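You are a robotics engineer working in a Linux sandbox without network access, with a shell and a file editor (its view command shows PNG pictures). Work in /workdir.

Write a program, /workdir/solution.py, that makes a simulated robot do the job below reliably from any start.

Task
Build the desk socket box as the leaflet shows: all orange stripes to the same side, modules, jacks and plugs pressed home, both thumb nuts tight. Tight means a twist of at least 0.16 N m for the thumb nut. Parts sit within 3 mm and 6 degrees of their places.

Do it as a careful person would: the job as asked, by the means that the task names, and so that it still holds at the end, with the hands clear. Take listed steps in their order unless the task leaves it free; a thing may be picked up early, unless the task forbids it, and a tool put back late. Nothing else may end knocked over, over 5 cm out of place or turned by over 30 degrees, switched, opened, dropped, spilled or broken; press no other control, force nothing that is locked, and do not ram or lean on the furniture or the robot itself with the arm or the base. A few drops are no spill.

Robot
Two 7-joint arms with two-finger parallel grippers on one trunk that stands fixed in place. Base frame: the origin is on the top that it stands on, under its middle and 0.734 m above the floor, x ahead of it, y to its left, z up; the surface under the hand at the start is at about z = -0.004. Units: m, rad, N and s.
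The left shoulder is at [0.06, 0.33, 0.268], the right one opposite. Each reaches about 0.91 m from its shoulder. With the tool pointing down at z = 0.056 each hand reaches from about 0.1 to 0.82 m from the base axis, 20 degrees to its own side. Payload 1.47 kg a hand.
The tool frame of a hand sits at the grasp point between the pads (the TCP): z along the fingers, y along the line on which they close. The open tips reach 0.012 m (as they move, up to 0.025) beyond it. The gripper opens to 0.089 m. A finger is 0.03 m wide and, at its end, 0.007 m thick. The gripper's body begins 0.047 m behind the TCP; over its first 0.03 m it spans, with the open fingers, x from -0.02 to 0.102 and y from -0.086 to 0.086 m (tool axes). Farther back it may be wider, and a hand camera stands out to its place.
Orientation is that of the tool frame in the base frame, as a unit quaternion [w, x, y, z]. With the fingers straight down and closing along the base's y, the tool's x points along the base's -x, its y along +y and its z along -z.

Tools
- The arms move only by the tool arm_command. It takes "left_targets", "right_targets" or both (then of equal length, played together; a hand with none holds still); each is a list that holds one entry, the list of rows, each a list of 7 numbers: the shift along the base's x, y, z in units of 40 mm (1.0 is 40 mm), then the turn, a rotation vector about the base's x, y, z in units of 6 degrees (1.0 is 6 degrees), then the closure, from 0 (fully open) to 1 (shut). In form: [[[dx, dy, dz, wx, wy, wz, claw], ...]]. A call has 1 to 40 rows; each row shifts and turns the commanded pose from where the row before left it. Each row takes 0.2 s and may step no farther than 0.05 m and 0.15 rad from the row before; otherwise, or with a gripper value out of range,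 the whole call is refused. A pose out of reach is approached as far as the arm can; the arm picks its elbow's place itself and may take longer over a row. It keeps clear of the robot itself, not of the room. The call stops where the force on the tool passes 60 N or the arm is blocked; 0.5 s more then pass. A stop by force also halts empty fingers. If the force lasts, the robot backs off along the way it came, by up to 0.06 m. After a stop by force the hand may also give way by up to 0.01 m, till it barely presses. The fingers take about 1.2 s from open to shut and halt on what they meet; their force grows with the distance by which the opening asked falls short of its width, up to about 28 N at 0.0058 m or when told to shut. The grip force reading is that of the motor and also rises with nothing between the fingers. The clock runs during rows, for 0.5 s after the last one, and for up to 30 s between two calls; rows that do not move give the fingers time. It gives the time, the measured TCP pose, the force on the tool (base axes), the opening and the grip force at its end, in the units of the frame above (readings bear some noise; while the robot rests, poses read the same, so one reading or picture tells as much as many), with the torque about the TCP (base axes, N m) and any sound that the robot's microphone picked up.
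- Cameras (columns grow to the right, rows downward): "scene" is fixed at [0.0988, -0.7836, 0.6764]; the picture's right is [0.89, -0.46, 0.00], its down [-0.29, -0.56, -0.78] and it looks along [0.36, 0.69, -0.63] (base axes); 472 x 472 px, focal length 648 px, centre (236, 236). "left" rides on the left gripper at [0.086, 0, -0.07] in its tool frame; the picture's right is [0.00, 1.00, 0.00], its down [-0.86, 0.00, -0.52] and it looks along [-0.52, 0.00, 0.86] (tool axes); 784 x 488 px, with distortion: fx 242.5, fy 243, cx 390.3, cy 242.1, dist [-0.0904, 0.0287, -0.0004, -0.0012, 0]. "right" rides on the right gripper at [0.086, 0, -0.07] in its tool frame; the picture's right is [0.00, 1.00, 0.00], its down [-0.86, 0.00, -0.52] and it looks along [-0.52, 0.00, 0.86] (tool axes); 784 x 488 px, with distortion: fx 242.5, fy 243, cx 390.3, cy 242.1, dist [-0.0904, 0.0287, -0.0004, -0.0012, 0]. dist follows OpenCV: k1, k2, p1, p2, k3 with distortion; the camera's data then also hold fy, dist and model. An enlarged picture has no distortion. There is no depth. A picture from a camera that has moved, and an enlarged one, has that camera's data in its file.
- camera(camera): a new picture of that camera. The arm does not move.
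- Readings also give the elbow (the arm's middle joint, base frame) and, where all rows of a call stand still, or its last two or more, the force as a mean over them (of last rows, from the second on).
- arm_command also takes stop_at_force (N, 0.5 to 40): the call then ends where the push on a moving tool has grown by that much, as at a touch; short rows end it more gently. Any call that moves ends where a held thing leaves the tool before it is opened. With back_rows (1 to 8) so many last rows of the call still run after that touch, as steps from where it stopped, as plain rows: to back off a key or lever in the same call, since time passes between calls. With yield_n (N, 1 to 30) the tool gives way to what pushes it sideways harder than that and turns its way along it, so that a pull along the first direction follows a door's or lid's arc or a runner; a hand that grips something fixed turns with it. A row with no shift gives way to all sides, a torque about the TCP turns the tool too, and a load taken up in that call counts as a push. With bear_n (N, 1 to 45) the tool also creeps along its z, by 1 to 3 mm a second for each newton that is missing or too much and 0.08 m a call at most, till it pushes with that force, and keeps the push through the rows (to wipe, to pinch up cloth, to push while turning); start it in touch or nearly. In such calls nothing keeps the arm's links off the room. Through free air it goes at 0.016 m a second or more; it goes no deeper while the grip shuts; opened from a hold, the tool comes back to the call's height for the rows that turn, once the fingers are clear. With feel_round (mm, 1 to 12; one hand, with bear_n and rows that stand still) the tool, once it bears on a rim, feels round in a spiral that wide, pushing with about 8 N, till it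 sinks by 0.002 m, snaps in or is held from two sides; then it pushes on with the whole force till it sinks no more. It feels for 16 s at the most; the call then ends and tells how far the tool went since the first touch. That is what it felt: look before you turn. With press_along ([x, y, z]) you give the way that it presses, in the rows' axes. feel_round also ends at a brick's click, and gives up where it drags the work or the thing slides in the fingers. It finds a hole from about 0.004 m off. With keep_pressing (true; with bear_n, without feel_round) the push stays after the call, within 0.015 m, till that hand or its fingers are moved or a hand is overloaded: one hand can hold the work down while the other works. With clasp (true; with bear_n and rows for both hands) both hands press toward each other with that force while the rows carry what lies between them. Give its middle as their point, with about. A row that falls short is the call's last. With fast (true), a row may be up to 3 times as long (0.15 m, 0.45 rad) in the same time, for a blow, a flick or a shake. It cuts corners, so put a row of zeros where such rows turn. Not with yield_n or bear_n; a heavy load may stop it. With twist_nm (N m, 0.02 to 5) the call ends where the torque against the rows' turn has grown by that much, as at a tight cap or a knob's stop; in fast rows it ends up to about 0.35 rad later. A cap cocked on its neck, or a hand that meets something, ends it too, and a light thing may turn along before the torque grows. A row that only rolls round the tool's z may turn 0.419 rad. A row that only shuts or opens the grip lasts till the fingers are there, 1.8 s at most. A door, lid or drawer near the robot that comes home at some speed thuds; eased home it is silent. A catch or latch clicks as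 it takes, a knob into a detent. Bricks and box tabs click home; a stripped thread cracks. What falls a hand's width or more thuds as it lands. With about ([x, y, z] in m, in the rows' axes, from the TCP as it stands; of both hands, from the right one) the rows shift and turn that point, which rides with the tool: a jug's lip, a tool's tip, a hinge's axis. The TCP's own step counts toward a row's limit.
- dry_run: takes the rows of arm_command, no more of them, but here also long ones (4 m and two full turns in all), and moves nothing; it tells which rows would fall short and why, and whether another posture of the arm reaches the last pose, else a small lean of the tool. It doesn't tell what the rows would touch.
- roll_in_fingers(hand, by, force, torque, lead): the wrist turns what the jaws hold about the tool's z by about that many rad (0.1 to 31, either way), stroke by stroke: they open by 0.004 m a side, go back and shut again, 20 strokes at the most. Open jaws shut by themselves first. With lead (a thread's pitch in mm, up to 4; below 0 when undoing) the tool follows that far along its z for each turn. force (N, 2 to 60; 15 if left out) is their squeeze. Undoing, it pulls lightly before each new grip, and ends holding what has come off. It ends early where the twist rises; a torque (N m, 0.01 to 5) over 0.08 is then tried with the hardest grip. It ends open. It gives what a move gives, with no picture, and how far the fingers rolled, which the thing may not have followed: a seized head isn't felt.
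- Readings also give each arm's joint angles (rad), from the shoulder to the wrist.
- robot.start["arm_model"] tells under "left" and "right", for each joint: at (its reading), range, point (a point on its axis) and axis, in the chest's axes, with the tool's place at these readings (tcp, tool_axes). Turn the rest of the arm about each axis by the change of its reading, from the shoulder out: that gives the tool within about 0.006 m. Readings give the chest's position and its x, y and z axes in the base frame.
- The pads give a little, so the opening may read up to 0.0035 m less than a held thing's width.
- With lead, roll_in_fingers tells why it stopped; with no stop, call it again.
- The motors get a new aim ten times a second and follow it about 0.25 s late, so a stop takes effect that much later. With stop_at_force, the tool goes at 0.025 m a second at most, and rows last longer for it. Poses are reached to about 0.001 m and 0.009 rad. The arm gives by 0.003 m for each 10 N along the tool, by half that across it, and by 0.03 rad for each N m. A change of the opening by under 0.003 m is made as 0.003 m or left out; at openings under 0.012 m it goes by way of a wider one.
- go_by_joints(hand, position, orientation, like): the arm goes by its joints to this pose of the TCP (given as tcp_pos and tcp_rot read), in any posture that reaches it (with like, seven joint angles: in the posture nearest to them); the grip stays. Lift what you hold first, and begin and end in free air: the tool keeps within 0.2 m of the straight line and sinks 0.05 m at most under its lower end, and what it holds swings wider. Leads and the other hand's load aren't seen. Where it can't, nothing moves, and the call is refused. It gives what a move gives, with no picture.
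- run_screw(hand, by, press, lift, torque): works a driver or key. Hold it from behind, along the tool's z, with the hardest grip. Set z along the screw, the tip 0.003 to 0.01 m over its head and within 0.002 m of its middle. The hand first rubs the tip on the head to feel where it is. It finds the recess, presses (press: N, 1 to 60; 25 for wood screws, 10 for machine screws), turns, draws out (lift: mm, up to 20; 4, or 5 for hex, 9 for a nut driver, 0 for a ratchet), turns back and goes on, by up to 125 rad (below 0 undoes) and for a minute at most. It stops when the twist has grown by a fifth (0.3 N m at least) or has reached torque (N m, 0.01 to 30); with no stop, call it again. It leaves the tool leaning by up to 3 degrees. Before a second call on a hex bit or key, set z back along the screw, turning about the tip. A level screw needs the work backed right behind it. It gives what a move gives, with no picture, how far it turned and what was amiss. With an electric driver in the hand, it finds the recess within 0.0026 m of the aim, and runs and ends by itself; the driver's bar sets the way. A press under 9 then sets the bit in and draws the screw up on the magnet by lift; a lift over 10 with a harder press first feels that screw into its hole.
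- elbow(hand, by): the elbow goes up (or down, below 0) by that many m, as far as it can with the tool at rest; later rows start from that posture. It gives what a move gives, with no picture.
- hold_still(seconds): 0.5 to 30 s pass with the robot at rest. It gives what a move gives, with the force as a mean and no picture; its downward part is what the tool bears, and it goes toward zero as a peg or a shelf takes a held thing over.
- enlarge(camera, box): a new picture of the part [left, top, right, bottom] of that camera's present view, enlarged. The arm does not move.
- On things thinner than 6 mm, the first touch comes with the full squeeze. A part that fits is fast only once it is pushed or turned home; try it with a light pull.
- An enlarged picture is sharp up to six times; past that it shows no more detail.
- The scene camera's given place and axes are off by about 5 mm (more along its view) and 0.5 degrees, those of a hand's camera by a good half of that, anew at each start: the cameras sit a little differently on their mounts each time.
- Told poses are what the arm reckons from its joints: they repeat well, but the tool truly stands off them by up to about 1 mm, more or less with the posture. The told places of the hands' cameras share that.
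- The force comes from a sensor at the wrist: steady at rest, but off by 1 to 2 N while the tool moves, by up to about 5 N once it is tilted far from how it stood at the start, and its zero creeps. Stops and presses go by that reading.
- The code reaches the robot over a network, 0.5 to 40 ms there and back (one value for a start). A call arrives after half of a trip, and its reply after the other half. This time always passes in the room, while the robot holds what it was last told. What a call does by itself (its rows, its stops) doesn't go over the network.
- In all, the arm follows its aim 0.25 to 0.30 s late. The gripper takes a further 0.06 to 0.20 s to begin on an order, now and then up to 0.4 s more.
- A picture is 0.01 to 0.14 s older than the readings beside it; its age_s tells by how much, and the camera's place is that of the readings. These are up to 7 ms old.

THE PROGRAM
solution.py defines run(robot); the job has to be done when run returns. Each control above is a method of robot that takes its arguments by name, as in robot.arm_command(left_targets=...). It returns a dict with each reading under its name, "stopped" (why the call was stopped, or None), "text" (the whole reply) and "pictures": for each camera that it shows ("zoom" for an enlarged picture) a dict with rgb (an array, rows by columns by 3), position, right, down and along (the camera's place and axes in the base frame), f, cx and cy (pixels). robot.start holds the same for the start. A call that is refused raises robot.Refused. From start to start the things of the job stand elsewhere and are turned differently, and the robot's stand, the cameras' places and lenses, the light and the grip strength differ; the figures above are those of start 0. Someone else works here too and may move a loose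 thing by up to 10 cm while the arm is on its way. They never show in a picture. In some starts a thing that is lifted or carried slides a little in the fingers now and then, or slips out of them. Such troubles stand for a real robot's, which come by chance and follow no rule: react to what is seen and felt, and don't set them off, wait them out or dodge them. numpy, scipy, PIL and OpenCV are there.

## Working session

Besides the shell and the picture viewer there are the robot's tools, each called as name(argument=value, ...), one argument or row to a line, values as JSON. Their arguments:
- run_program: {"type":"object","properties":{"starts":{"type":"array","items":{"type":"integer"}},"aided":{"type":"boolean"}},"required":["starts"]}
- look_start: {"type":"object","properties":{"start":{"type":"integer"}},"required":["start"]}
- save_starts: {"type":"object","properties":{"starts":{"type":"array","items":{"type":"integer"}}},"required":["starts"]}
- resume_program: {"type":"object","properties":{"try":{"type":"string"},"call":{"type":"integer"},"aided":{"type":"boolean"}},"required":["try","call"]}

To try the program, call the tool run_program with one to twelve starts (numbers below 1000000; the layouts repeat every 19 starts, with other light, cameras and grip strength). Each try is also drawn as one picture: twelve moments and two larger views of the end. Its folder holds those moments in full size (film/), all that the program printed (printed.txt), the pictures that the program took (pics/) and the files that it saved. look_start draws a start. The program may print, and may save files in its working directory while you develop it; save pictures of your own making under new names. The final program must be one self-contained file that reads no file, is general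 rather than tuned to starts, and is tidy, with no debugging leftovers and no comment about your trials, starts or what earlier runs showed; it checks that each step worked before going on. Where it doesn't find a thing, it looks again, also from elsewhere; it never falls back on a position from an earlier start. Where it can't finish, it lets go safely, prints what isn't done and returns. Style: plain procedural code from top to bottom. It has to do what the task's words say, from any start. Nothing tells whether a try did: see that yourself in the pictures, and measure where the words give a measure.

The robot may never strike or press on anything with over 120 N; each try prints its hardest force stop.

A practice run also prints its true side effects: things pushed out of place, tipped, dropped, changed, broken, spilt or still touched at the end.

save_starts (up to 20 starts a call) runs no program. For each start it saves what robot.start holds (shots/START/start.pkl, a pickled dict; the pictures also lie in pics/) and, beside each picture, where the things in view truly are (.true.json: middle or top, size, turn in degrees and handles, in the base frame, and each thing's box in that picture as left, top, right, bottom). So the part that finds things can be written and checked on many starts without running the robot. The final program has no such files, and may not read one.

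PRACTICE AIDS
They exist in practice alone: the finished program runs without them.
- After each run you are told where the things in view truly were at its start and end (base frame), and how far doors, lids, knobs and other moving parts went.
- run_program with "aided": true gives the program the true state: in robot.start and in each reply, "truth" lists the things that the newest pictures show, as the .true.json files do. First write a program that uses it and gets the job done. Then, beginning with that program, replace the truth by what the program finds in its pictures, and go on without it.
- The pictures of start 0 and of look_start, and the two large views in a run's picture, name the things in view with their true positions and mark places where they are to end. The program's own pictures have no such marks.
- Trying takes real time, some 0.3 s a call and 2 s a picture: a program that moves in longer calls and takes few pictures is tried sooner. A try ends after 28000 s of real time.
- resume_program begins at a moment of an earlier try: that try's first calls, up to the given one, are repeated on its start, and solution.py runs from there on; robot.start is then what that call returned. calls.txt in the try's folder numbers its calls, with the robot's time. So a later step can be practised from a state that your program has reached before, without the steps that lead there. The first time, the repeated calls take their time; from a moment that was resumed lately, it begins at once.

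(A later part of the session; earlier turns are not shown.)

```bash
cd /workdir && cat dev/ld.py; cat src/30_fit.py; sed -n 1,50p src/25_parts.py
```

```text
exec(open('/workdir/dev/data.py').read())
import re
def first_loads(pat,name=None):
    """(run, picture number) of the first look at the load after each pick"""
    for run in sorted(glob.glob('runs/%s*'%pat)):
        g=None
        for l in open(run+'/log.txt'):
            if ' gripped ' in l: g=l
            elif ' picture ' in l and g:
                if name is None or name in g: yield run,int(l.split()[2])
                g=None
def load_view(run,n,M):
    v=get_view(run,n,M); m=M[n-1]; v['camera']=m['hand_camera']; set_screens(v,[(np.eye(4),b) for b in hand_screens(m['width'])]); return v,m
def judge(v,shape,in_hand):
    middle=apply(in_hand,shape['middle']); span = np.array([4 * MM, 0.8 * MM, 4 * MM, 1.5 * DEG, 6 * DEG, 1.5 * DEG])
    t, share = fit_pose(v, shape, in_hand, 0.3 * span, (0.15 * MM, 0.1 * MM, 0.15 * MM, 0.2 * DEG, 0.2 * DEG, 0.1 * DEG))
    slides = [np.array([x * MM, 0, z * MM, 0, angle * DEG, 0]) for x, z in ((0, 0), (0, 7), (-6, 3), (6, 3)) for angle in (-11, 0, 11)]
    slid, better = max((fit_pose(v, shape, nudged(in_hand, slide, middle), span, 0.4 * span) for slide in slides), key=lambda fit: fit[1] - 3 * off_by(fit[0], t))
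    return t,share,slid,better,(apply(slid,shape['middle'])-middle)/MM,turn_between(in_hand,slid)[1]/DEG
if __name__=='__main__':
    MM_={}; out={}
    for run,n in first_loads(sys.argv[1],sys.argv[2] if len(sys.argv)>2 else None):
        M=MM_.setdefault(run,None) or metas(run); MM_[run]=M; v,m=load_view(run,n,M)
        if not m['held']: continue
        t,share,slid,better,d,a=judge(v,SHAPES[m['held']],m['in_hand'])
        out.setdefault(m['held'].split()[-1],[]).append('%s%.0f/%.0f(%.1f,%.1f,%.0f)'%('*%s:%d:'%(run[-2:],n)*bool(better>share+.15+3*off_by(slid,t)),share*100,better*100,d[0],d[2],a))
    for k,o in out.items(): print(k,len(o),' '.join(x for x in o if len(sys.argv)>2 or x[0]=='*'))
# ---------------------------------------------------------------- fitting a shape to a picture

def camera_pose(picture):
    return pose(nearest_turn(np.transpose([picture["right"], picture["down"], picture["along"]])), picture["position"])


def make_view(picture, camera):
    """An enlarged picture, balanced so that the grey desk top is neutral, with its camera."""
    rgb = np.asarray(picture["rgb"], np.float32)
    few = rgb[::6, ::6].reshape(-1, 3)
    tint = np.log((few + 4) / (few.mean(1, keepdims=True) + 4))
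    plain = (np.abs(tint).max(1) < 0.2) & (few.mean(1) > 35) & (few.max(1) < 250)
    if plain.mean() > 0.1:
        rgb = rgb * np.exp(-np.median(tint[plain], 0)).astype(np.float32)
    levels = [cv2.GaussianBlur(rgb, (0, 0), 0.7)]
    for _ in range(3):
        levels.append(cv2.pyrDown(levels[-1]))
    return dict(levels=levels, camera=camera, f=float(picture["f"]), size=np.array(rgb.shape[1::-1]),
                centre=np.array([picture["cx"], picture["cy"]]) - 0.5, screens=[], frames=np.zeros((0, 2, 2)))


def project(view, points):
    c = apply(inverse(view["camera"]), points)
    return c[..., :2] / np.maximum(c[..., 2:], 0.01) * view["f"] + view["centre"]


def onto_level(view, pixels, z):
    """Where the rays of these pixels meet the level plane at height z."""
    rays = np.concatenate([(pixels - view["centre"]) / view["f"], np.ones_like(pixels[..., :1])], -1)
    rays = rays @ view["camera"][:3, :3].T
    eye = view["camera"][:3, 3]
    return eye + rays * (z - eye[2]) / np.minimum(rays[..., 2:], -0.05)


def colours_at(view, pixels, level=0):
    at = (pixels / 2 ** level).astype(np.float32).reshape(len(pixels), -1, 2)
    found = cv2.remap(view["levels"][level], at, None, cv2.INTER_LINEAR, borderMode=cv2.BORDER_REPLICATE)
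    return found.reshape(pixels.shape[:-1] + (3,))


def hidden(points, eye, t, boxes, grow):
    """Which points are hidden from the eye by the boxes of a shape at pose t."""
    back = inverse(t)
    start, towards = apply(back, points), apply(back, eye) - apply(back, points)
    length = np.linalg.norm(towards, axis=1, keepdims=True)
    rate = length / np.where(np.abs(towards) < 1e-9, 1e-9, towards)
    a = (boxes[None, :, 0] - grow - start[:, None]) * rate[:, None]
    b = (boxes[None, :, 1] + grow - start[:, None]) * rate[:, None]
    enter, leave = np.minimum(a, b).max(2), np.maximum(a, b).min(2)
    return ((leave > np.maximum(enter, 2.5 * MM if grow < 0 else 0)) & (enter < length)).any(1)


def set_screens(view, screens):
    """Tells the view which boxes, each with its pose, may hide things, and notes where they are in the picture."""
    ends = np.array([apply(t, corners(box[0] - 3 * MM, box[1] + 3 * MM)) for t, box in screens])
    ahead = apply(inverse(view["camera"]), ends)[..., 2] > 0.01
    pixels = project(view, ends)
    view.update(screens=screens, frames=np.stack([pixels.min(1), pixels.max(1)], 1))
    view["frames"][~ahead.all(1)] = (0, 0), view["size"]
    view["frames"][~ahead.any(1)] = -np.inf


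def unscreened(view, points, grow=0.5 * MM):
    """Which points lie in the picture with nothing known before them."""
    pixels, frames = project(view, points), view["frames"]
    good = ((pixels > 3) & (pixels < view["size"] - 4)).all(1)
    for i in np.nonzero(((frames[:, 0] < pixels.max(0)) & (frames[:, 1] > pixels.min(0))).all(1))[0]:
        near = good & ((pixels > frames[i, 0]) & (pixels < frames[i, 1])).all(1)
        if near.any():
            good[near] = ~hidden(points[near], view["camera"][:3, 3], view["screens"][i][0], view["screens"][i][1][None], grow)
    return good


def visible_points(view, shape, t, points):
    return unscreened(view, points) & ~hidden(points, view["camera"][:3, 3], t, shape["boxes"], -0.4 * MM)


def edge_samples(view, shape, t, about, spacing):
    """Points on the visible edges, with their outward normals and their rates of motion along these."""
    e, eye, r = shape["edges"], view["camera"][:3, 3], t[:3, :3]
    count = np.maximum(1, np.round(np.linalg.norm(e["b"] - e["a"], axis=1) / spacing)).astype(int)
    k = np.repeat(np.arange(len(count)), count)
    s = (np.arange(len(k)) - np.repeat(np.cumsum(count) - count, count) + 0.5) / count[k]
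    points = apply(t, e["a"][k] + (e["b"] - e["a"])[k] * s[:, None])
    along, n1, n2 = unit(e["b"] - e["a"])[k] @ r.T, e["n1"][k] @ r.T, e["n2"][k] @ r.T
    ray = unit(eye - points)
    f1, f2, printed = (n1 * ray).sum(1), (n2 * ray).sum(1), e["printed"][k]
    crease = (np.minimum(f1, f2) > 0) & ~printed
    side = unit(np.cross(ray, along))
    side *= np.where((side * np.where(printed[:, None], n2, n1 + n2)).sum(1) < 0, -1, 1)[:, None]
    good = np.where(printed, f1 > 0.15, np.where(crease, (np.minimum(f1, f2) > 0.2) & ~e["round"][k], np.maximum(f1, f2) > 0))
    good &= (np.abs((ray * along).sum(1)) < 0.97) & visible_points(view, shape, t, points)
    points = points + e["bevel"][k, None] * (np.where(crease[:, None], unit(n1 + n2), side) - n1 - n2)
    points, along, side, crease, k, s = (v[good] for v in (points, along, side, crease, k, s))
    pixels = project(view, points)
    tangent = unit(project(view, points + 1e-4 * along) - pixels)
    normal = tangent[:, ::-1] * [-1, 1]
    rate = ((project(view, points + 1e-4 * side) - pixels) * normal).sum(1, keepdims=True) / 1e-4
    pull = side * np.abs(rate)
    return dict(pixels=pixels, tangent=tangent, normal=normal * np.sign(rate), scale=np.abs(rate[:, 0]),
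                rates=np.hstack([pull, np.cross(points - about, pull)]), points=points, edge=k, at=s,
                contrast=e["contrast"][k] * ~crease[:, None], weight=e["weight"][k] * np.where(crease, 0.5, 1))


def edge_strength(view, samples, reach, step, spacing):
    """How much the picture looks like each edge, at steps along its normal; from 0 to 1."""
    level = int(np.clip(np.floor(np.log2(max(step, 1)) + 0.3), 0, 3))
    offsets = np.arange(-reach - 1, reach + 2) * step
    width = np.minimum(samples["scale"] * spacing * 0.3, 6 * step)[:, None, None]
    line = samples["pixels"][:, None] + offsets[None, :, None] * samples["normal"][:, None]
    rgb = sum(colours_at(view, line + j * width * samples["tangent"][:, None], level) for j in (-1, 0, 1)) / 3
    light = cv2.blur(rgb.mean(2), (7, 1))[:, 1:-1, None] + 15
    slope = (rgb[:, :-2] - rgb[:, 2:]) / light
    signed, size = np.maximum((slope * samples["contrast"][:, None]).sum(2), 0), 0.7 * np.linalg.norm(slope, axis=2)
    strength = np.where(samples["contrast"].any(1)[:, None], np.sqrt(signed * np.maximum(signed, np.minimum(size, 4 * signed))), size)
    return strength / (strength + 0.15)


def search_pose(view, shape, t, about, span, spacing, tries):
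    """The best of many poses within span (three shifts, three turns) of t, and its score."""
    samples = edge_samples(view, shape, t, about, spacing)
    if len(samples["pixels"]) < 6:
        return t, 0.0
    steps = SPREAD[:tries] * span
    moves = steps @ samples["rates"].T
    step = max(1.0, np.percentile(np.abs(moves[:50]), 80) / 5)
    reach = int(np.abs(moves).max() / step) + 2
    strength = edge_strength(view, samples, reach, step, spacing).astype(np.float32)
    strength = cv2.GaussianBlur(strength, (5, 1), 0.8) - 0.5 * cv2.blur(strength, (13, 1))
    found = strength[np.arange(len(strength)), np.rint(moves / step).astype(int) + reach]
    scores = found @ samples["weight"] / samples["weight"].sum() - 0.01 * (SPREAD[:tries] ** 2).mean(1)
    best = int(np.argmax(scores))
    return nudged(t, steps[best], about), float(scores[best])


def edge_offsets(view, samples, gate, spacing):
    """How far, in pixels, the nearest fitting edge of the picture lies from each sample, and its strength."""
    gate = max(2.0, gate * np.median(samples["scale"]))
    reach = int(gate) + 2
    strength = edge_strength(view, samples, reach, 1.0, spacing)
    offsets = np.arange(1 - reach, reach)
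    before, middle, after = strength[:, :-2], strength[:, 1:-1], strength[:, 2:]
    peaks = middle * ((middle >= before) & (middle > after)) * np.exp(-(offsets / gate) ** 2)
    i, j = np.arange(len(peaks)), peaks.argmax(1)
    a, b, c = (v[i, j] / (1.001 - v[i, j]) for v in (before, middle, after))
    return offsets[j] + np.clip(0.5 * (a - c) / np.minimum(a - 2 * b + c, -1e-6), -0.5, 0.5), middle[i, j] * (peaks[i, j] > 0)


def polish_pose(views, shapes, t, about, sigma, prior, spacing, gates):
    """Least squares on the edges in all views, held to the prior pose by sigma; also the share of edges met."""
    share = 0.0
    for gate in gates:
        rates, offsets, weights, total = [], [], [], 0.0
        for view, shape in zip(views, shapes):
            samples = edge_samples(view, shape, t, apply(t, about), spacing)
            if len(samples["pixels"]) < 4:
                continue
            offset, strength = edge_offsets(view, samples, gate, spacing)
            noise = np.maximum(0.4 * gate * samples["scale"], 0.8)
            rates.append(samples["rates"] / noise[:, None])
            offsets.append(offset / noise)
            weights.append(samples["weight"] * np.clip((strength - 0.08) / 0.3, 0, 1))
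            total += samples["weight"].sum()
        if not rates:
            return t, 0.0
        rates, offsets, weights = np.vstack(rates), np.concatenate(offsets), np.concatenate(weights)
        away = np.concatenate([apply(t, about) - apply(prior, about), turn_between(prior, t)])
        step = np.zeros(6)
        for _ in range(4):
            w = weights / (1 + (offsets - rates @ step) ** 2) ** 1.5
            step = np.linalg.solve(rates.T * w @ rates + np.diag(sigma ** -2.0), rates.T * w @ offsets - away / sigma ** 2)
        share = float(weights @ (np.abs(offsets - rates @ step) < 1.6) / total)
        t = nudged(t, step, apply(t, about))
    return t, share


def fit_pose(view, shape, guess, span, sigma=None):
    """The pose of a shape within about span of the guess, and the share of its edges that were found."""
    span = np.asarray(span, float)
    sigma = np.maximum(span if sigma is None else np.asarray(sigma, float), 1e-5)
    t, about, spacing = guess, shape["middle"], shape["spacing"]
    pixel = np.linalg.norm(apply(t, about) - view["camera"][:3, 3]) / view["f"]
    while True:
        t, _ = search_pose(view, shape, t, apply(t, about), span, 1.5 * spacing, 2500)
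        if span[:3].max() < max(1.6 * MM, 4 * pixel):
            break
        span = span * 0.4
    return polish_pose([view], [shape], t, about, sigma, guess, spacing, (0.7 * MM, 0.5 * MM, 0.35 * MM))


SPREAD = np.vstack([np.zeros(6), 2 * qmc.Halton(6, seed=0).random(4000) - 1])
# ---------------------------------------------------------------- the kit

PITCH, DECK, FLOOR, STUD = 48.0, 45.5, 5.0, 158.6  # housing: bay to bay, top face, top of the foot plate, middle to stud
LEAFLET_LEAN = 30 * DEG
IN_STAND = 15 * MM  # how high over the desk the stick light stands in its slot


def module_shape(paint, *face):
    return shape_of(4, block(20.3, 20.3, (0, 24), "black", 0.3, weight=0.7), block(22.5, 22.5, (24, 32), paint, 0.8),
                    marking((0, -19.2), (20, 2), 32, "orange", paint, weight=1.5), *face)


def socket_shape(paint):
    return module_shape(paint, *[opening((x, 2), 2.3, 32, 1.1, "hole", paint, 8) for x in (-9.5, 9.5)])


def outlet_shape(paint):
    return module_shape(paint, *[opening((x, 2), (7.5, 8.3), 32, 1, "hole", paint) for x in (-10.5, 10.5)])


def jack_shape(paint):
    mouth = marking((0, 0), (5.73, 4.08), 24, "hole", "desk", weight=0.8)["edges"]
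    return shape_of(2, block(7.3, 8.1, (0, 15), paint, 0.4), block(8.5, 9.5, (15, 24), paint, 0.7), dict(edges=mouth))


def cap_shape():
    """An end cap, whose ribs stand out a little beyond its edges; it is the same either way up."""
    body = dict(block((-9.9, 25.2), 32.9, (0, 40), "black"), edges=block((-9.9, 23.9), 32.9, (0, 40), "black", 0.3)["edges"])
    shape = shape_of(4, body, bore(3.5, 40, "black", 2))
    return dict(shape, rests=shape["rests"][:-1])


def pin_shape(x):
    sides = block((x - 1.9, x + 1.9), 1.9, (-1, 22), "pin", 2, weight=2.5)["edges"]
    tip = [edge(a, b, -Z, out, np.zeros(3), weight=4) for a, b, out in outline((x, 0), 0.7, 0, 4)]
    return dict(block((x - 2, x + 2), 2, (0, 20), "pin"), edges=sides + tip)


def nut_shape():
    shape = shape_of(3, disc(12.4, (5.7, 14), "brass"), disc(8, (0, 5.7), "brass", "brass", True), bore(3.4, 14, "hole", 1))
    rests = ((0, 0, 0), (49, 0, 5.1), (49, 15, 5.2), (90, 0, 12), (90, 15, 12.2), (180, 0, 14))
    return dict(shape, rests=[pose(turn(Y * tilt * DEG) @ turn(Z * spin * DEG), Z * height * MM) for tilt, spin, height in rests])


def plug_shape(paint, x, y, top, sheen, port, port_paint):
    """A plug; its sheen makes it look smaller by that much."""
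    edges = block(x - 0.6 * sheen, y - sheen, (19, top - 1.4 * sheen), paint, 2.9)["edges"] + marking((0, 0), port, top, port_paint, paint, weight=2.5)["edges"]
    return shape_of(3, dict(block(x, y, (19, top), paint), edges=edges), pin_shape(-9.5), pin_shape(9.5))
```

```bash
cd /workdir; ls; wc -l src/*
```

```text
dev
pics
runs
shots
solution.py
src
src_037
src_042
start0
v
    16 src/00_head.py
    63 src/10_geometry.py
   125 src/20_build.py
   130 src/25_parts.py
   191 src/30_fit.py
    67 src/40_arm.py
   147 src/45_clear.py
   183 src/50_motion.py
   129 src/55_look.py
   415 src/60_find.py
   171 src/70_plan.py
   274 src/80_handle.py
   124 src/85_nuts.py
   126 src/87_room.py
   143 src/90_job.py
  2304 total
```

```bash
cd /workdir; cat src/80_handle.py
```

```text
# ---------------------------------------------------------------- picking up and putting down

def around(shape, t, margin):
    return apply(t, corners(shape["lo"] - margin, shape["hi"] + margin))


def descend(cell, arm, target, force, slowly=6 * MM):
    """Moves the tool over the target and down to it, the last bit slowly, or till it touches something."""
    over = shifted(target, Z * max(arm.tool[2, 3] - target[2, 3] - 2 * MM, 0))
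    near = shifted(target, Z * min(slowly, over[2, 3] - target[2, 3]))
    rows = rows_through(arm.tool, [over, near], arm.opening, 5 * MM) + rows_through(near, [target], arm.opening, 1.5 * MM)
    return command(cell, arm, rows, stop_at_force=force)


def rise(cell, arm, height):
    return glide(cell, arm, shifted(arm.tool, Z * min(height, 6 * MM)), shifted(arm.tool, Z * height), stride=0.015)


def nearest_alike(part, t, wanted):
    """Pose t, or one in which the part looks the same, nearest to the wanted pose."""
    return min(alike(part, t), key=lambda other: off_by(other, wanted))


def closest_fit(cell, view, part):
    """The pose of a part in a close picture; it may lie on another face than it seemed, or lean on something."""
    t = rated_fit(view, part.shape, settled(cell, part.shape, part.pose), (3 * MM, 3 * MM, 1 * MM, 0, 0, 5 * DEG))[1]
    rating, _, t = best_turned(view, [part.name], t, 0.5)
    if rating < 0.78:
        better, tumbled = best_tumbled(cell, view, part.name, t, 0.5)
        if better * odds(part.name, tumbled) > rating * odds(part.name, t) + 0.05:
            rating, t = better, tumbled
    better, leaning = rated_fit(view, part.shape, t, (3 * MM, 3 * MM, 3 * MM, 8 * DEG, 8 * DEG, 5 * DEG), 0.5)
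    return leaning if better > rating + 0.2 and bottom_of(part.shape, leaning) > cell.desk - 3 * MM else t


def of_like_paint(view, part, t):
    """Those of a part's name and its family's whose paints agree with the picture about best."""
    names = [part.name] + [name for family in (MODULES, JACKS) if part.name in family for name in family if name != part.name]
    agreed = [max(in_sight(view, SHAPES[name], spun(part.shape, t, quarters))[1] for quarters in range(4)) for name in names]
    return [name for name, agreement in zip(names, agreed) if agreement > max(agreed) - 0.13]


def inspect(cell, arm, part):
    """Looks closely at a part on the desk and at its surroundings; it has to be there, and be what it seemed."""
    middle = centre_of(part)
    take_in(cell, view_of(cell, arm, middle + corners((-0.07, -0.07, 0), (0.07, 0.07, 0))))
    if part.pose is None or np.linalg.norm(centre_of(part) - middle) > 0.02:
        raise Setback("the %s isn't where it was" % part.name)
    view = view_of(cell, arm, around(part.shape, part.pose, 8 * MM))
    judge_paints(cell, view, part)
    t = closest_fit(cell, view, part)
    rating, name, t = best_turned(view, of_like_paint(view, part, t), t, 0.5)
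    log("inspect", part.name, "->", name, rating, rating, rating, (t[:3, 3] - part.pose[:3, 3]) / MM, turn_between(part.pose, t) / DEG)  # dev
    if name != part.name or rating < 0.8 * SURE:
        lose(part)
        for other in cell.parts:
            if other.name == name and not other.seated and rating > SURE:
                other.pose, other.rating = t, rating
        raise Setback("the %s isn't what it seemed" % part.name)
    part.pose, part.rating = t, rating


def look_at_load(cell, arm, least=0.4):
    """Finds how the held part sits in the fingers; it counts as having slid only where that fits the picture much better."""
    part, middle = arm.held, apply(arm.in_hand, arm.held.shape["middle"])
    view = view_of(cell, arm, around(part.shape, arm.tool @ arm.in_hand, 8 * MM))
    view["camera"] = arm.camera
    set_screens(view, [(np.eye(4), box) for box in hand_screens(arm.width)])
    span = np.array([4 * MM, 0.8 * MM, 4 * MM, 1.5 * DEG, 6 * DEG, 1.5 * DEG])
    t, share = fit_pose(view, part.shape, arm.in_hand, 0.3 * span, (0.15 * MM, 0.1 * MM, 0.15 * MM, 0.2 * DEG, 0.2 * DEG, 0.1 * DEG))
    shifts = [(0, 0), (0, 7), (-6, 3), (6, 3)] + [(0, -7), (0, 14), (0, 21), (-7, 11), (7, 11)] * (share < 0.5)
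    slides = [np.array([x * MM, 0, z * MM, 0, angle * DEG, 0]) for x, z in shifts for angle in (-11, 0, 11)]
    slid, better = max((fit_pose(view, part.shape, nudged(arm.in_hand, slide, middle), span, 0.4 * span) for slide in slides),
                       key=lambda fit: fit[1] - 3 * off_by(fit[0], t))
    log("load", part.name, share, (apply(t, part.shape["middle"]) - middle) / MM, turn_between(arm.in_hand, t) / DEG, "or", better, (apply(slid, part.shape["middle"]) - middle) / MM, turn_between(arm.in_hand, slid)[1] / DEG)  # dev
    if better > share + 0.15 + 3 * off_by(slid, t):
        log("SLID")  # dev
        t, share = slid, better
    if share < least:
        raise Setback("can't see how the %s sits in the fingers" % part.name)
    arm.in_hand = nearest_alike(part, t, arm.in_hand)


def pick(cell, part, move):
    """Takes a part from the desk by the planned grasp."""
    arm, tool = move.arm, move.start @ move.grasp
    lowest = heights(tool[None], np.array([move.width]))[0]
    reach(cell, arm, shifted(tool, Z * (max(top_of(part.shape, part.pose) + 0.012, cell.desk + 0.048) - lowest)), move.width + SPARE)
    inspect(cell, arm, part)
    start = nearest_alike(part, part.pose, move.start)
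    tool = start @ move.grasp
    if off_by(start, move.start) > 0.035 or hand_gaps(tool[None], move.width + SPARE, obstacles(cell, part))[0] < -1 * MM:
        raise Setback("the %s needs another grasp" % part.name)
    arrived(arm, descend(cell, arm, tool, 6), tool, 3.5 * MM)
    set_opening(cell, arm, 0)
    log("gripped", part.name, arm.width / MM, "of", move.width / MM, "off", (arm.tool[:3, 3] - tool[:3, 3]) / MM, turn_between(tool, arm.tool) / DEG, arm.force, DEV["reply"][arm.hand + "_grip_force"])  # dev
    if not -4.5 * MM < arm.width - move.width < 1.5 * MM:
        lose(part)
        raise Setback("the fingers missed the %s" % part.name)
    arm.held, arm.in_hand, arm.grip_width = part, inverse(arm.tool) @ start, arm.width
    arm.in_hand = nudged(arm.in_hand, np.r_[0, -apply(arm.in_hand, move.grasp[:3, 3])[1], 0, np.cross(arm.in_hand[:3, :3] @ move.grasp[:3, 1], Y)], np.zeros(3))
    lose(part)
    if rise(cell, arm, 0.05)["stopped"]:
        raise Setback("the %s didn't come up" % part.name)
    look_at_load(cell, arm)


def let_go(cell, arm, spare):
    """Opens the fingers by a little and draws them up off the part, which stays as it is."""
    part = arm.held
    part.pose, part.rating, arm.held = arm.tool @ arm.in_hand, SURE, None
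    set_opening(cell, arm, min(arm.width + 1.5 * MM + spare, WIDEST))
    rise(cell, arm, max(top_of(part.shape, part.pose) + 0.012 - heights(arm.tool[None], np.array([arm.width]))[0], 0.012))


def put_down(cell, arm, spot):
    """Sets the held part down on the desk in this pose."""
    part = arm.held
    reach(cell, arm, shifted(spot, Z * 0.05) @ inverse(arm.in_hand))
    look_at_load(cell, arm, least=0)
    take_in(cell, view_of(cell, arm, apply(spot, part.shape["middle"]) + corners((-0.06, -0.06, 0), (0.06, 0.06, 0))))
    tool, boxes = spot @ inverse(arm.in_hand), solids(cell)
    if min(hand_gaps(tool[None], arm.width + SPARE, boxes)[0], load_gaps(tool[None], part.shape, arm.in_hand, boxes)[0]) < -1 * MM:
        raise Setback("there is no room to put the %s down" % part.name)
    for force in (3, 5):
        if arm.tool[2, 3] > tool[2, 3] + 3 * MM:
            descend(cell, arm, shifted(tool, -Z * 3 * MM), force, 7 * MM)
    log("put down", part.name, (arm.tool[2, 3] - tool[2, 3]) / MM, arm.force)  # dev
    if arm.tool[2, 3] > tool[2, 3] + 0.021:
        raise Setback("something lies where the %s was to be put down" % part.name)
    let_go(cell, arm, SPARE)
    part.pose = shifted(part.pose, Z * (cell.desk - bottom_of(part.shape, part.pose)))


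# ---------------------------------------------------------------- seating and pressing

FIRMEST = 47  # N, more than any push fit takes
SEATING = 14  # N, enough to push a part that has snapped in right down


def look_at_seat(cell, arm, seat, *ignore):
    """Fixes the housing's pose from a close picture of what is round a seat."""
    housing, middle = cell.housing, seat[:3, 3] * (1, 1, 0) + Z * 0.05
    at_end = abs(middle[0]) > 0.15
    view = view_of(cell, arm, apply(housing.pose, middle + corners((-0.04, -0.036, -0.05 * at_end), (0.04, 0.036, 0))))
    screen_off(cell, view, housing)
    shape, guess = dict(assembly(cell, *ignore), middle=middle, spacing=2.5 * MM), shifted(housing.pose, Z * (cell.desk - housing.pose[2, 3]))
    span, sigma = (5 * MM, 5 * MM, 0.7 * MM, 0, 0, 1.5 * DEG), (4 * MM, 4 * MM, 0.4 * MM, 0, 0, 1 * DEG)
    t, share = fit_pose(view, shape, guess, span, sigma)
    for step in SPREAD[1:25] * (0.012, 0.012, 0, 0, 0, 3 * DEG) if share < 0.7 else []:
        other, better = fit_pose(view, shape, nudged(guess, step, apply(guess, middle)), span, sigma)
        if better > share + 0.03:
            t, share = other, better
    log("seat seen", share, (apply(t, middle) - apply(guess, middle)) / MM, turn_between(housing.pose, t)[2] / DEG)  # dev
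    if share < 0.4:
        raise Setback("the housing isn't where it was")
    move_housing(cell, t)
    return view


def over_seat(cell, arm, seat, height):
    """The pose of the tool that holds its part this high over the seat."""
    return shifted(cell.housing.pose @ seat, Z * height) @ inverse(arm.in_hand)


def height_over(cell, arm, seat):
    return (arm.tool @ arm.in_hand)[2, 3] - (cell.housing.pose @ seat)[2, 3]


def line_up(cell, arm, seat):
    """Brings the held part just over where it enters, checking both by sight."""
    entry = arm.held.kind.entry
    reach(cell, arm, over_seat(cell, arm, seat, entry + 0.014))
    for _ in range(3):
        look_at_load(cell, arm)
        look_at_seat(cell, arm, seat)
        if off_by(arm.tool, over_seat(cell, arm, seat, entry + 0.014)) < 3.5 * MM:
            break
        travel(cell, arm, over_seat(cell, arm, seat, entry + 0.014))
    room = hand_gaps(over_seat(cell, arm, seat, arm.held.kind.proud)[None], arm.width + 3 * MM, obstacles(cell))[0]
    if room < -1.5 * MM:
        raise Setback("the %s sits badly in the fingers" % arm.held.name)
    glide(cell, arm, *[over_seat(cell, arm, seat, entry + height) for height in (9 * MM, 3.5 * MM)], stride=2 * MM, stop_at_force=8)


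def insert(cell, arm, seat):
    """Lowers the held part into its seat, feeling for the hole where it meets a rim; tells whether it may be let go."""
    kind, unloaded = arm.held.kind, arm.force
    log("lined up", (inverse(cell.housing.pose @ seat) @ arm.tool @ arm.in_hand)[:3, 3] / MM, turn_between(cell.housing.pose @ seat, arm.tool @ arm.in_hand) / DEG, "lean", np.arccos(-arm.tool[2, 2]) / DEG)  # dev
    stages = [(0, kind.entry + 1.5 * MM), (0, kind.entry - 4 * MM), (0, kind.proud)]
    if arm.held.name == "end cap":  # drawn outward against its stud, it gets past the housing's edge
        stages[2:2] = [(2 * MM, kind.entry - 6 * MM), (2 * MM, kind.entry - 13 * MM)]
    glide(cell, arm, *[over_seat(cell, arm, seat @ pose(place=X * out), height) for out, height in stages], stride=1.6 * MM, stop_at_force=12)
    log("inserted", (inverse(cell.housing.pose @ seat) @ arm.tool @ arm.in_hand)[:3, 3] / MM, arm.force)  # dev
    for force in (14, 20, 26):
        height = height_over(cell, arm, seat)
        if height < kind.guided or "snap" in cell.heard:
            break
        if force > 14 and height > 0.78 * kind.entry:
            stay(cell, arm, 3, bear_n=10, feel_round=3, press_along=[0, 0, -1])
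            log("felt", (inverse(cell.housing.pose @ seat) @ arm.tool @ arm.in_hand)[:3, 3] / MM, arm.force)  # dev
        else:
            nudge(cell, arm, Z * (kind.proud - height - 0.4 * MM * (force - 10)), 1.6 * MM, stop_at_force=force)
            log("pushed", (inverse(cell.housing.pose @ seat) @ arm.tool @ arm.in_hand)[:3, 3] / MM, arm.force)  # dev
    if height_over(cell, arm, seat) > kind.guided and "snap" not in cell.heard:
        return False
    if arm.held.name == "stick light":  # it is too slim to stand under a finger tip
        push_home(cell, arm, unloaded, SEATING)
        arm.in_hand = inverse(arm.tool) @ cell.housing.pose @ seat
    return True


def press_poses(part):
    """Poses of the tool whose finger tips stand on a point of a part's top; on the switch they stand either side of the rocker."""
    width, yaws = (0.028, (90, 270)) if part.name == "switch module" else (0.0, range(0, 360, 30))
    stances = [(0, 0), (0, -6), (0, 6)] + [(lean, -12.5 * np.sign(lean)) for lean in (-40, -30, -20, -10, 10, 20, 30)]
    found = [(pose(turn(Z * yaw * DEG) @ DOWN @ turn(Y * lean * DEG), Z * 3.5 * MM) @ pose(place=(-x * MM, 0, 3.5 * MM - tip_of(width))),
              width, 0.01 * x ** 2 + 0.5 * (yaw % 90 > 0)) for yaw in yaws for lean, x in stances]
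    poses, widths, flaws = map(np.array, zip(*found))
    return Record(poses=poses, widths=widths, flaws=flaws, groups=np.arange(len(poses)))


def plan_press(cell, part, tops):
    """The arm, the tool's pose and the opening that best press on a part's top, which may go on through some more poses."""
    presses = press_poses(part)
    costs = hold_costs(cell, part, tops, presses, 0, 2 * MM).max(0) + presses.flaws + part.setbacks * cell.dice.random(len(presses.poses))
    costs += [[3 * off_by(arm.tool, tops[0] @ t) for t in presses.poses] for arm in cell.arms]
    side, best = np.unravel_index(np.argmin(costs), costs.shape)
    if np.isinf(costs[side, best]):
        raise Setback("found no way to press the %s" % part.name)
    return cell.arms[side], tops[0] @ presses.poses[best], presses.widths[best]


def push_home(cell, arm, unloaded, enough):
    """Pushes down harder and harder, till the part has snapped in and bears enough or the force is spent, and eases off.
    The arm gives outward under the load, so it is steered back all the while."""
    start, pushed = arm.tool[:3, 3], np.zeros(3)
    inward = unit((arm.shoulder - start) * (1, 1, 0))
    for _ in range(12):
        force = arm.force - unloaded
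        if force[2] > (enough if "snap" in cell.heard else FIRMEST) or arm.tool[2, 3] < start[2] - 0.018:
            break
        step = (start - arm.tool[:3, 3] + force * 0.5 * MM) * (1, 1, 0) + (0.2 * inward - Z) * 4.5 * MM
        if arm.opening:  # loaded fingers are left as they stand
            arm.opening = arm.width
        stopped = nudge(cell, arm, step, 1.3 * MM)["stopped"]
        log("pressed", (arm.tool[:3, 3] - start) / MM, arm.force - unloaded, arm.width / MM, pushed / MM, pushed @ inward / MM)  # dev
        pushed = np.zeros(3) if stopped else pushed + step
        if stopped:
            break
    nudge(cell, arm, Z * 4 * MM * (not arm.held) + Z * (arm.tool[2, 3] - start[2]) - pushed, 6 * MM)


def press(cell, part):
    """Presses a part home with the finger tips, and then feels that it has stayed down."""
    top = part.shape["boxes"][part.kind.grip, 1, 2] if part.name in MODULES else part.shape["hi"][2]
    arm, tool, opening = plan_press(cell, part, shifted(cell.housing.pose @ part.seat, Z * top)[None])
    reach(cell, arm, shifted(tool, Z * (part.kind.entry + 4 * MM)), opening)
    unloaded = arm.force
    for pushes in range(4):
        descend(cell, arm, shifted(tool, -Z * 6 * MM), 4, 0.016)
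        proud = arm.tool[2, 3] - tool[2, 3]
        log("press touch", (arm.tool[:3, 3] - tool[:3, 3]) / MM, arm.force - unloaded)  # dev
        part.home = -3 * MM < proud < (1.2 + 0.6 * pushes) * MM if "snap" in cell.heard else pushes > 1 and abs(proud) < 1 * MM
        if part.home or proud < -3 * MM or pushes == 3:
            break
        push_home(cell, arm, unloaded, SEATING * (pushes + 1))
    rise(cell, arm, 0.02)
    if proud < -3 * MM:
        lose(part)
    if not part.home:
        raise Setback("the %s isn't home" % part.name)
```

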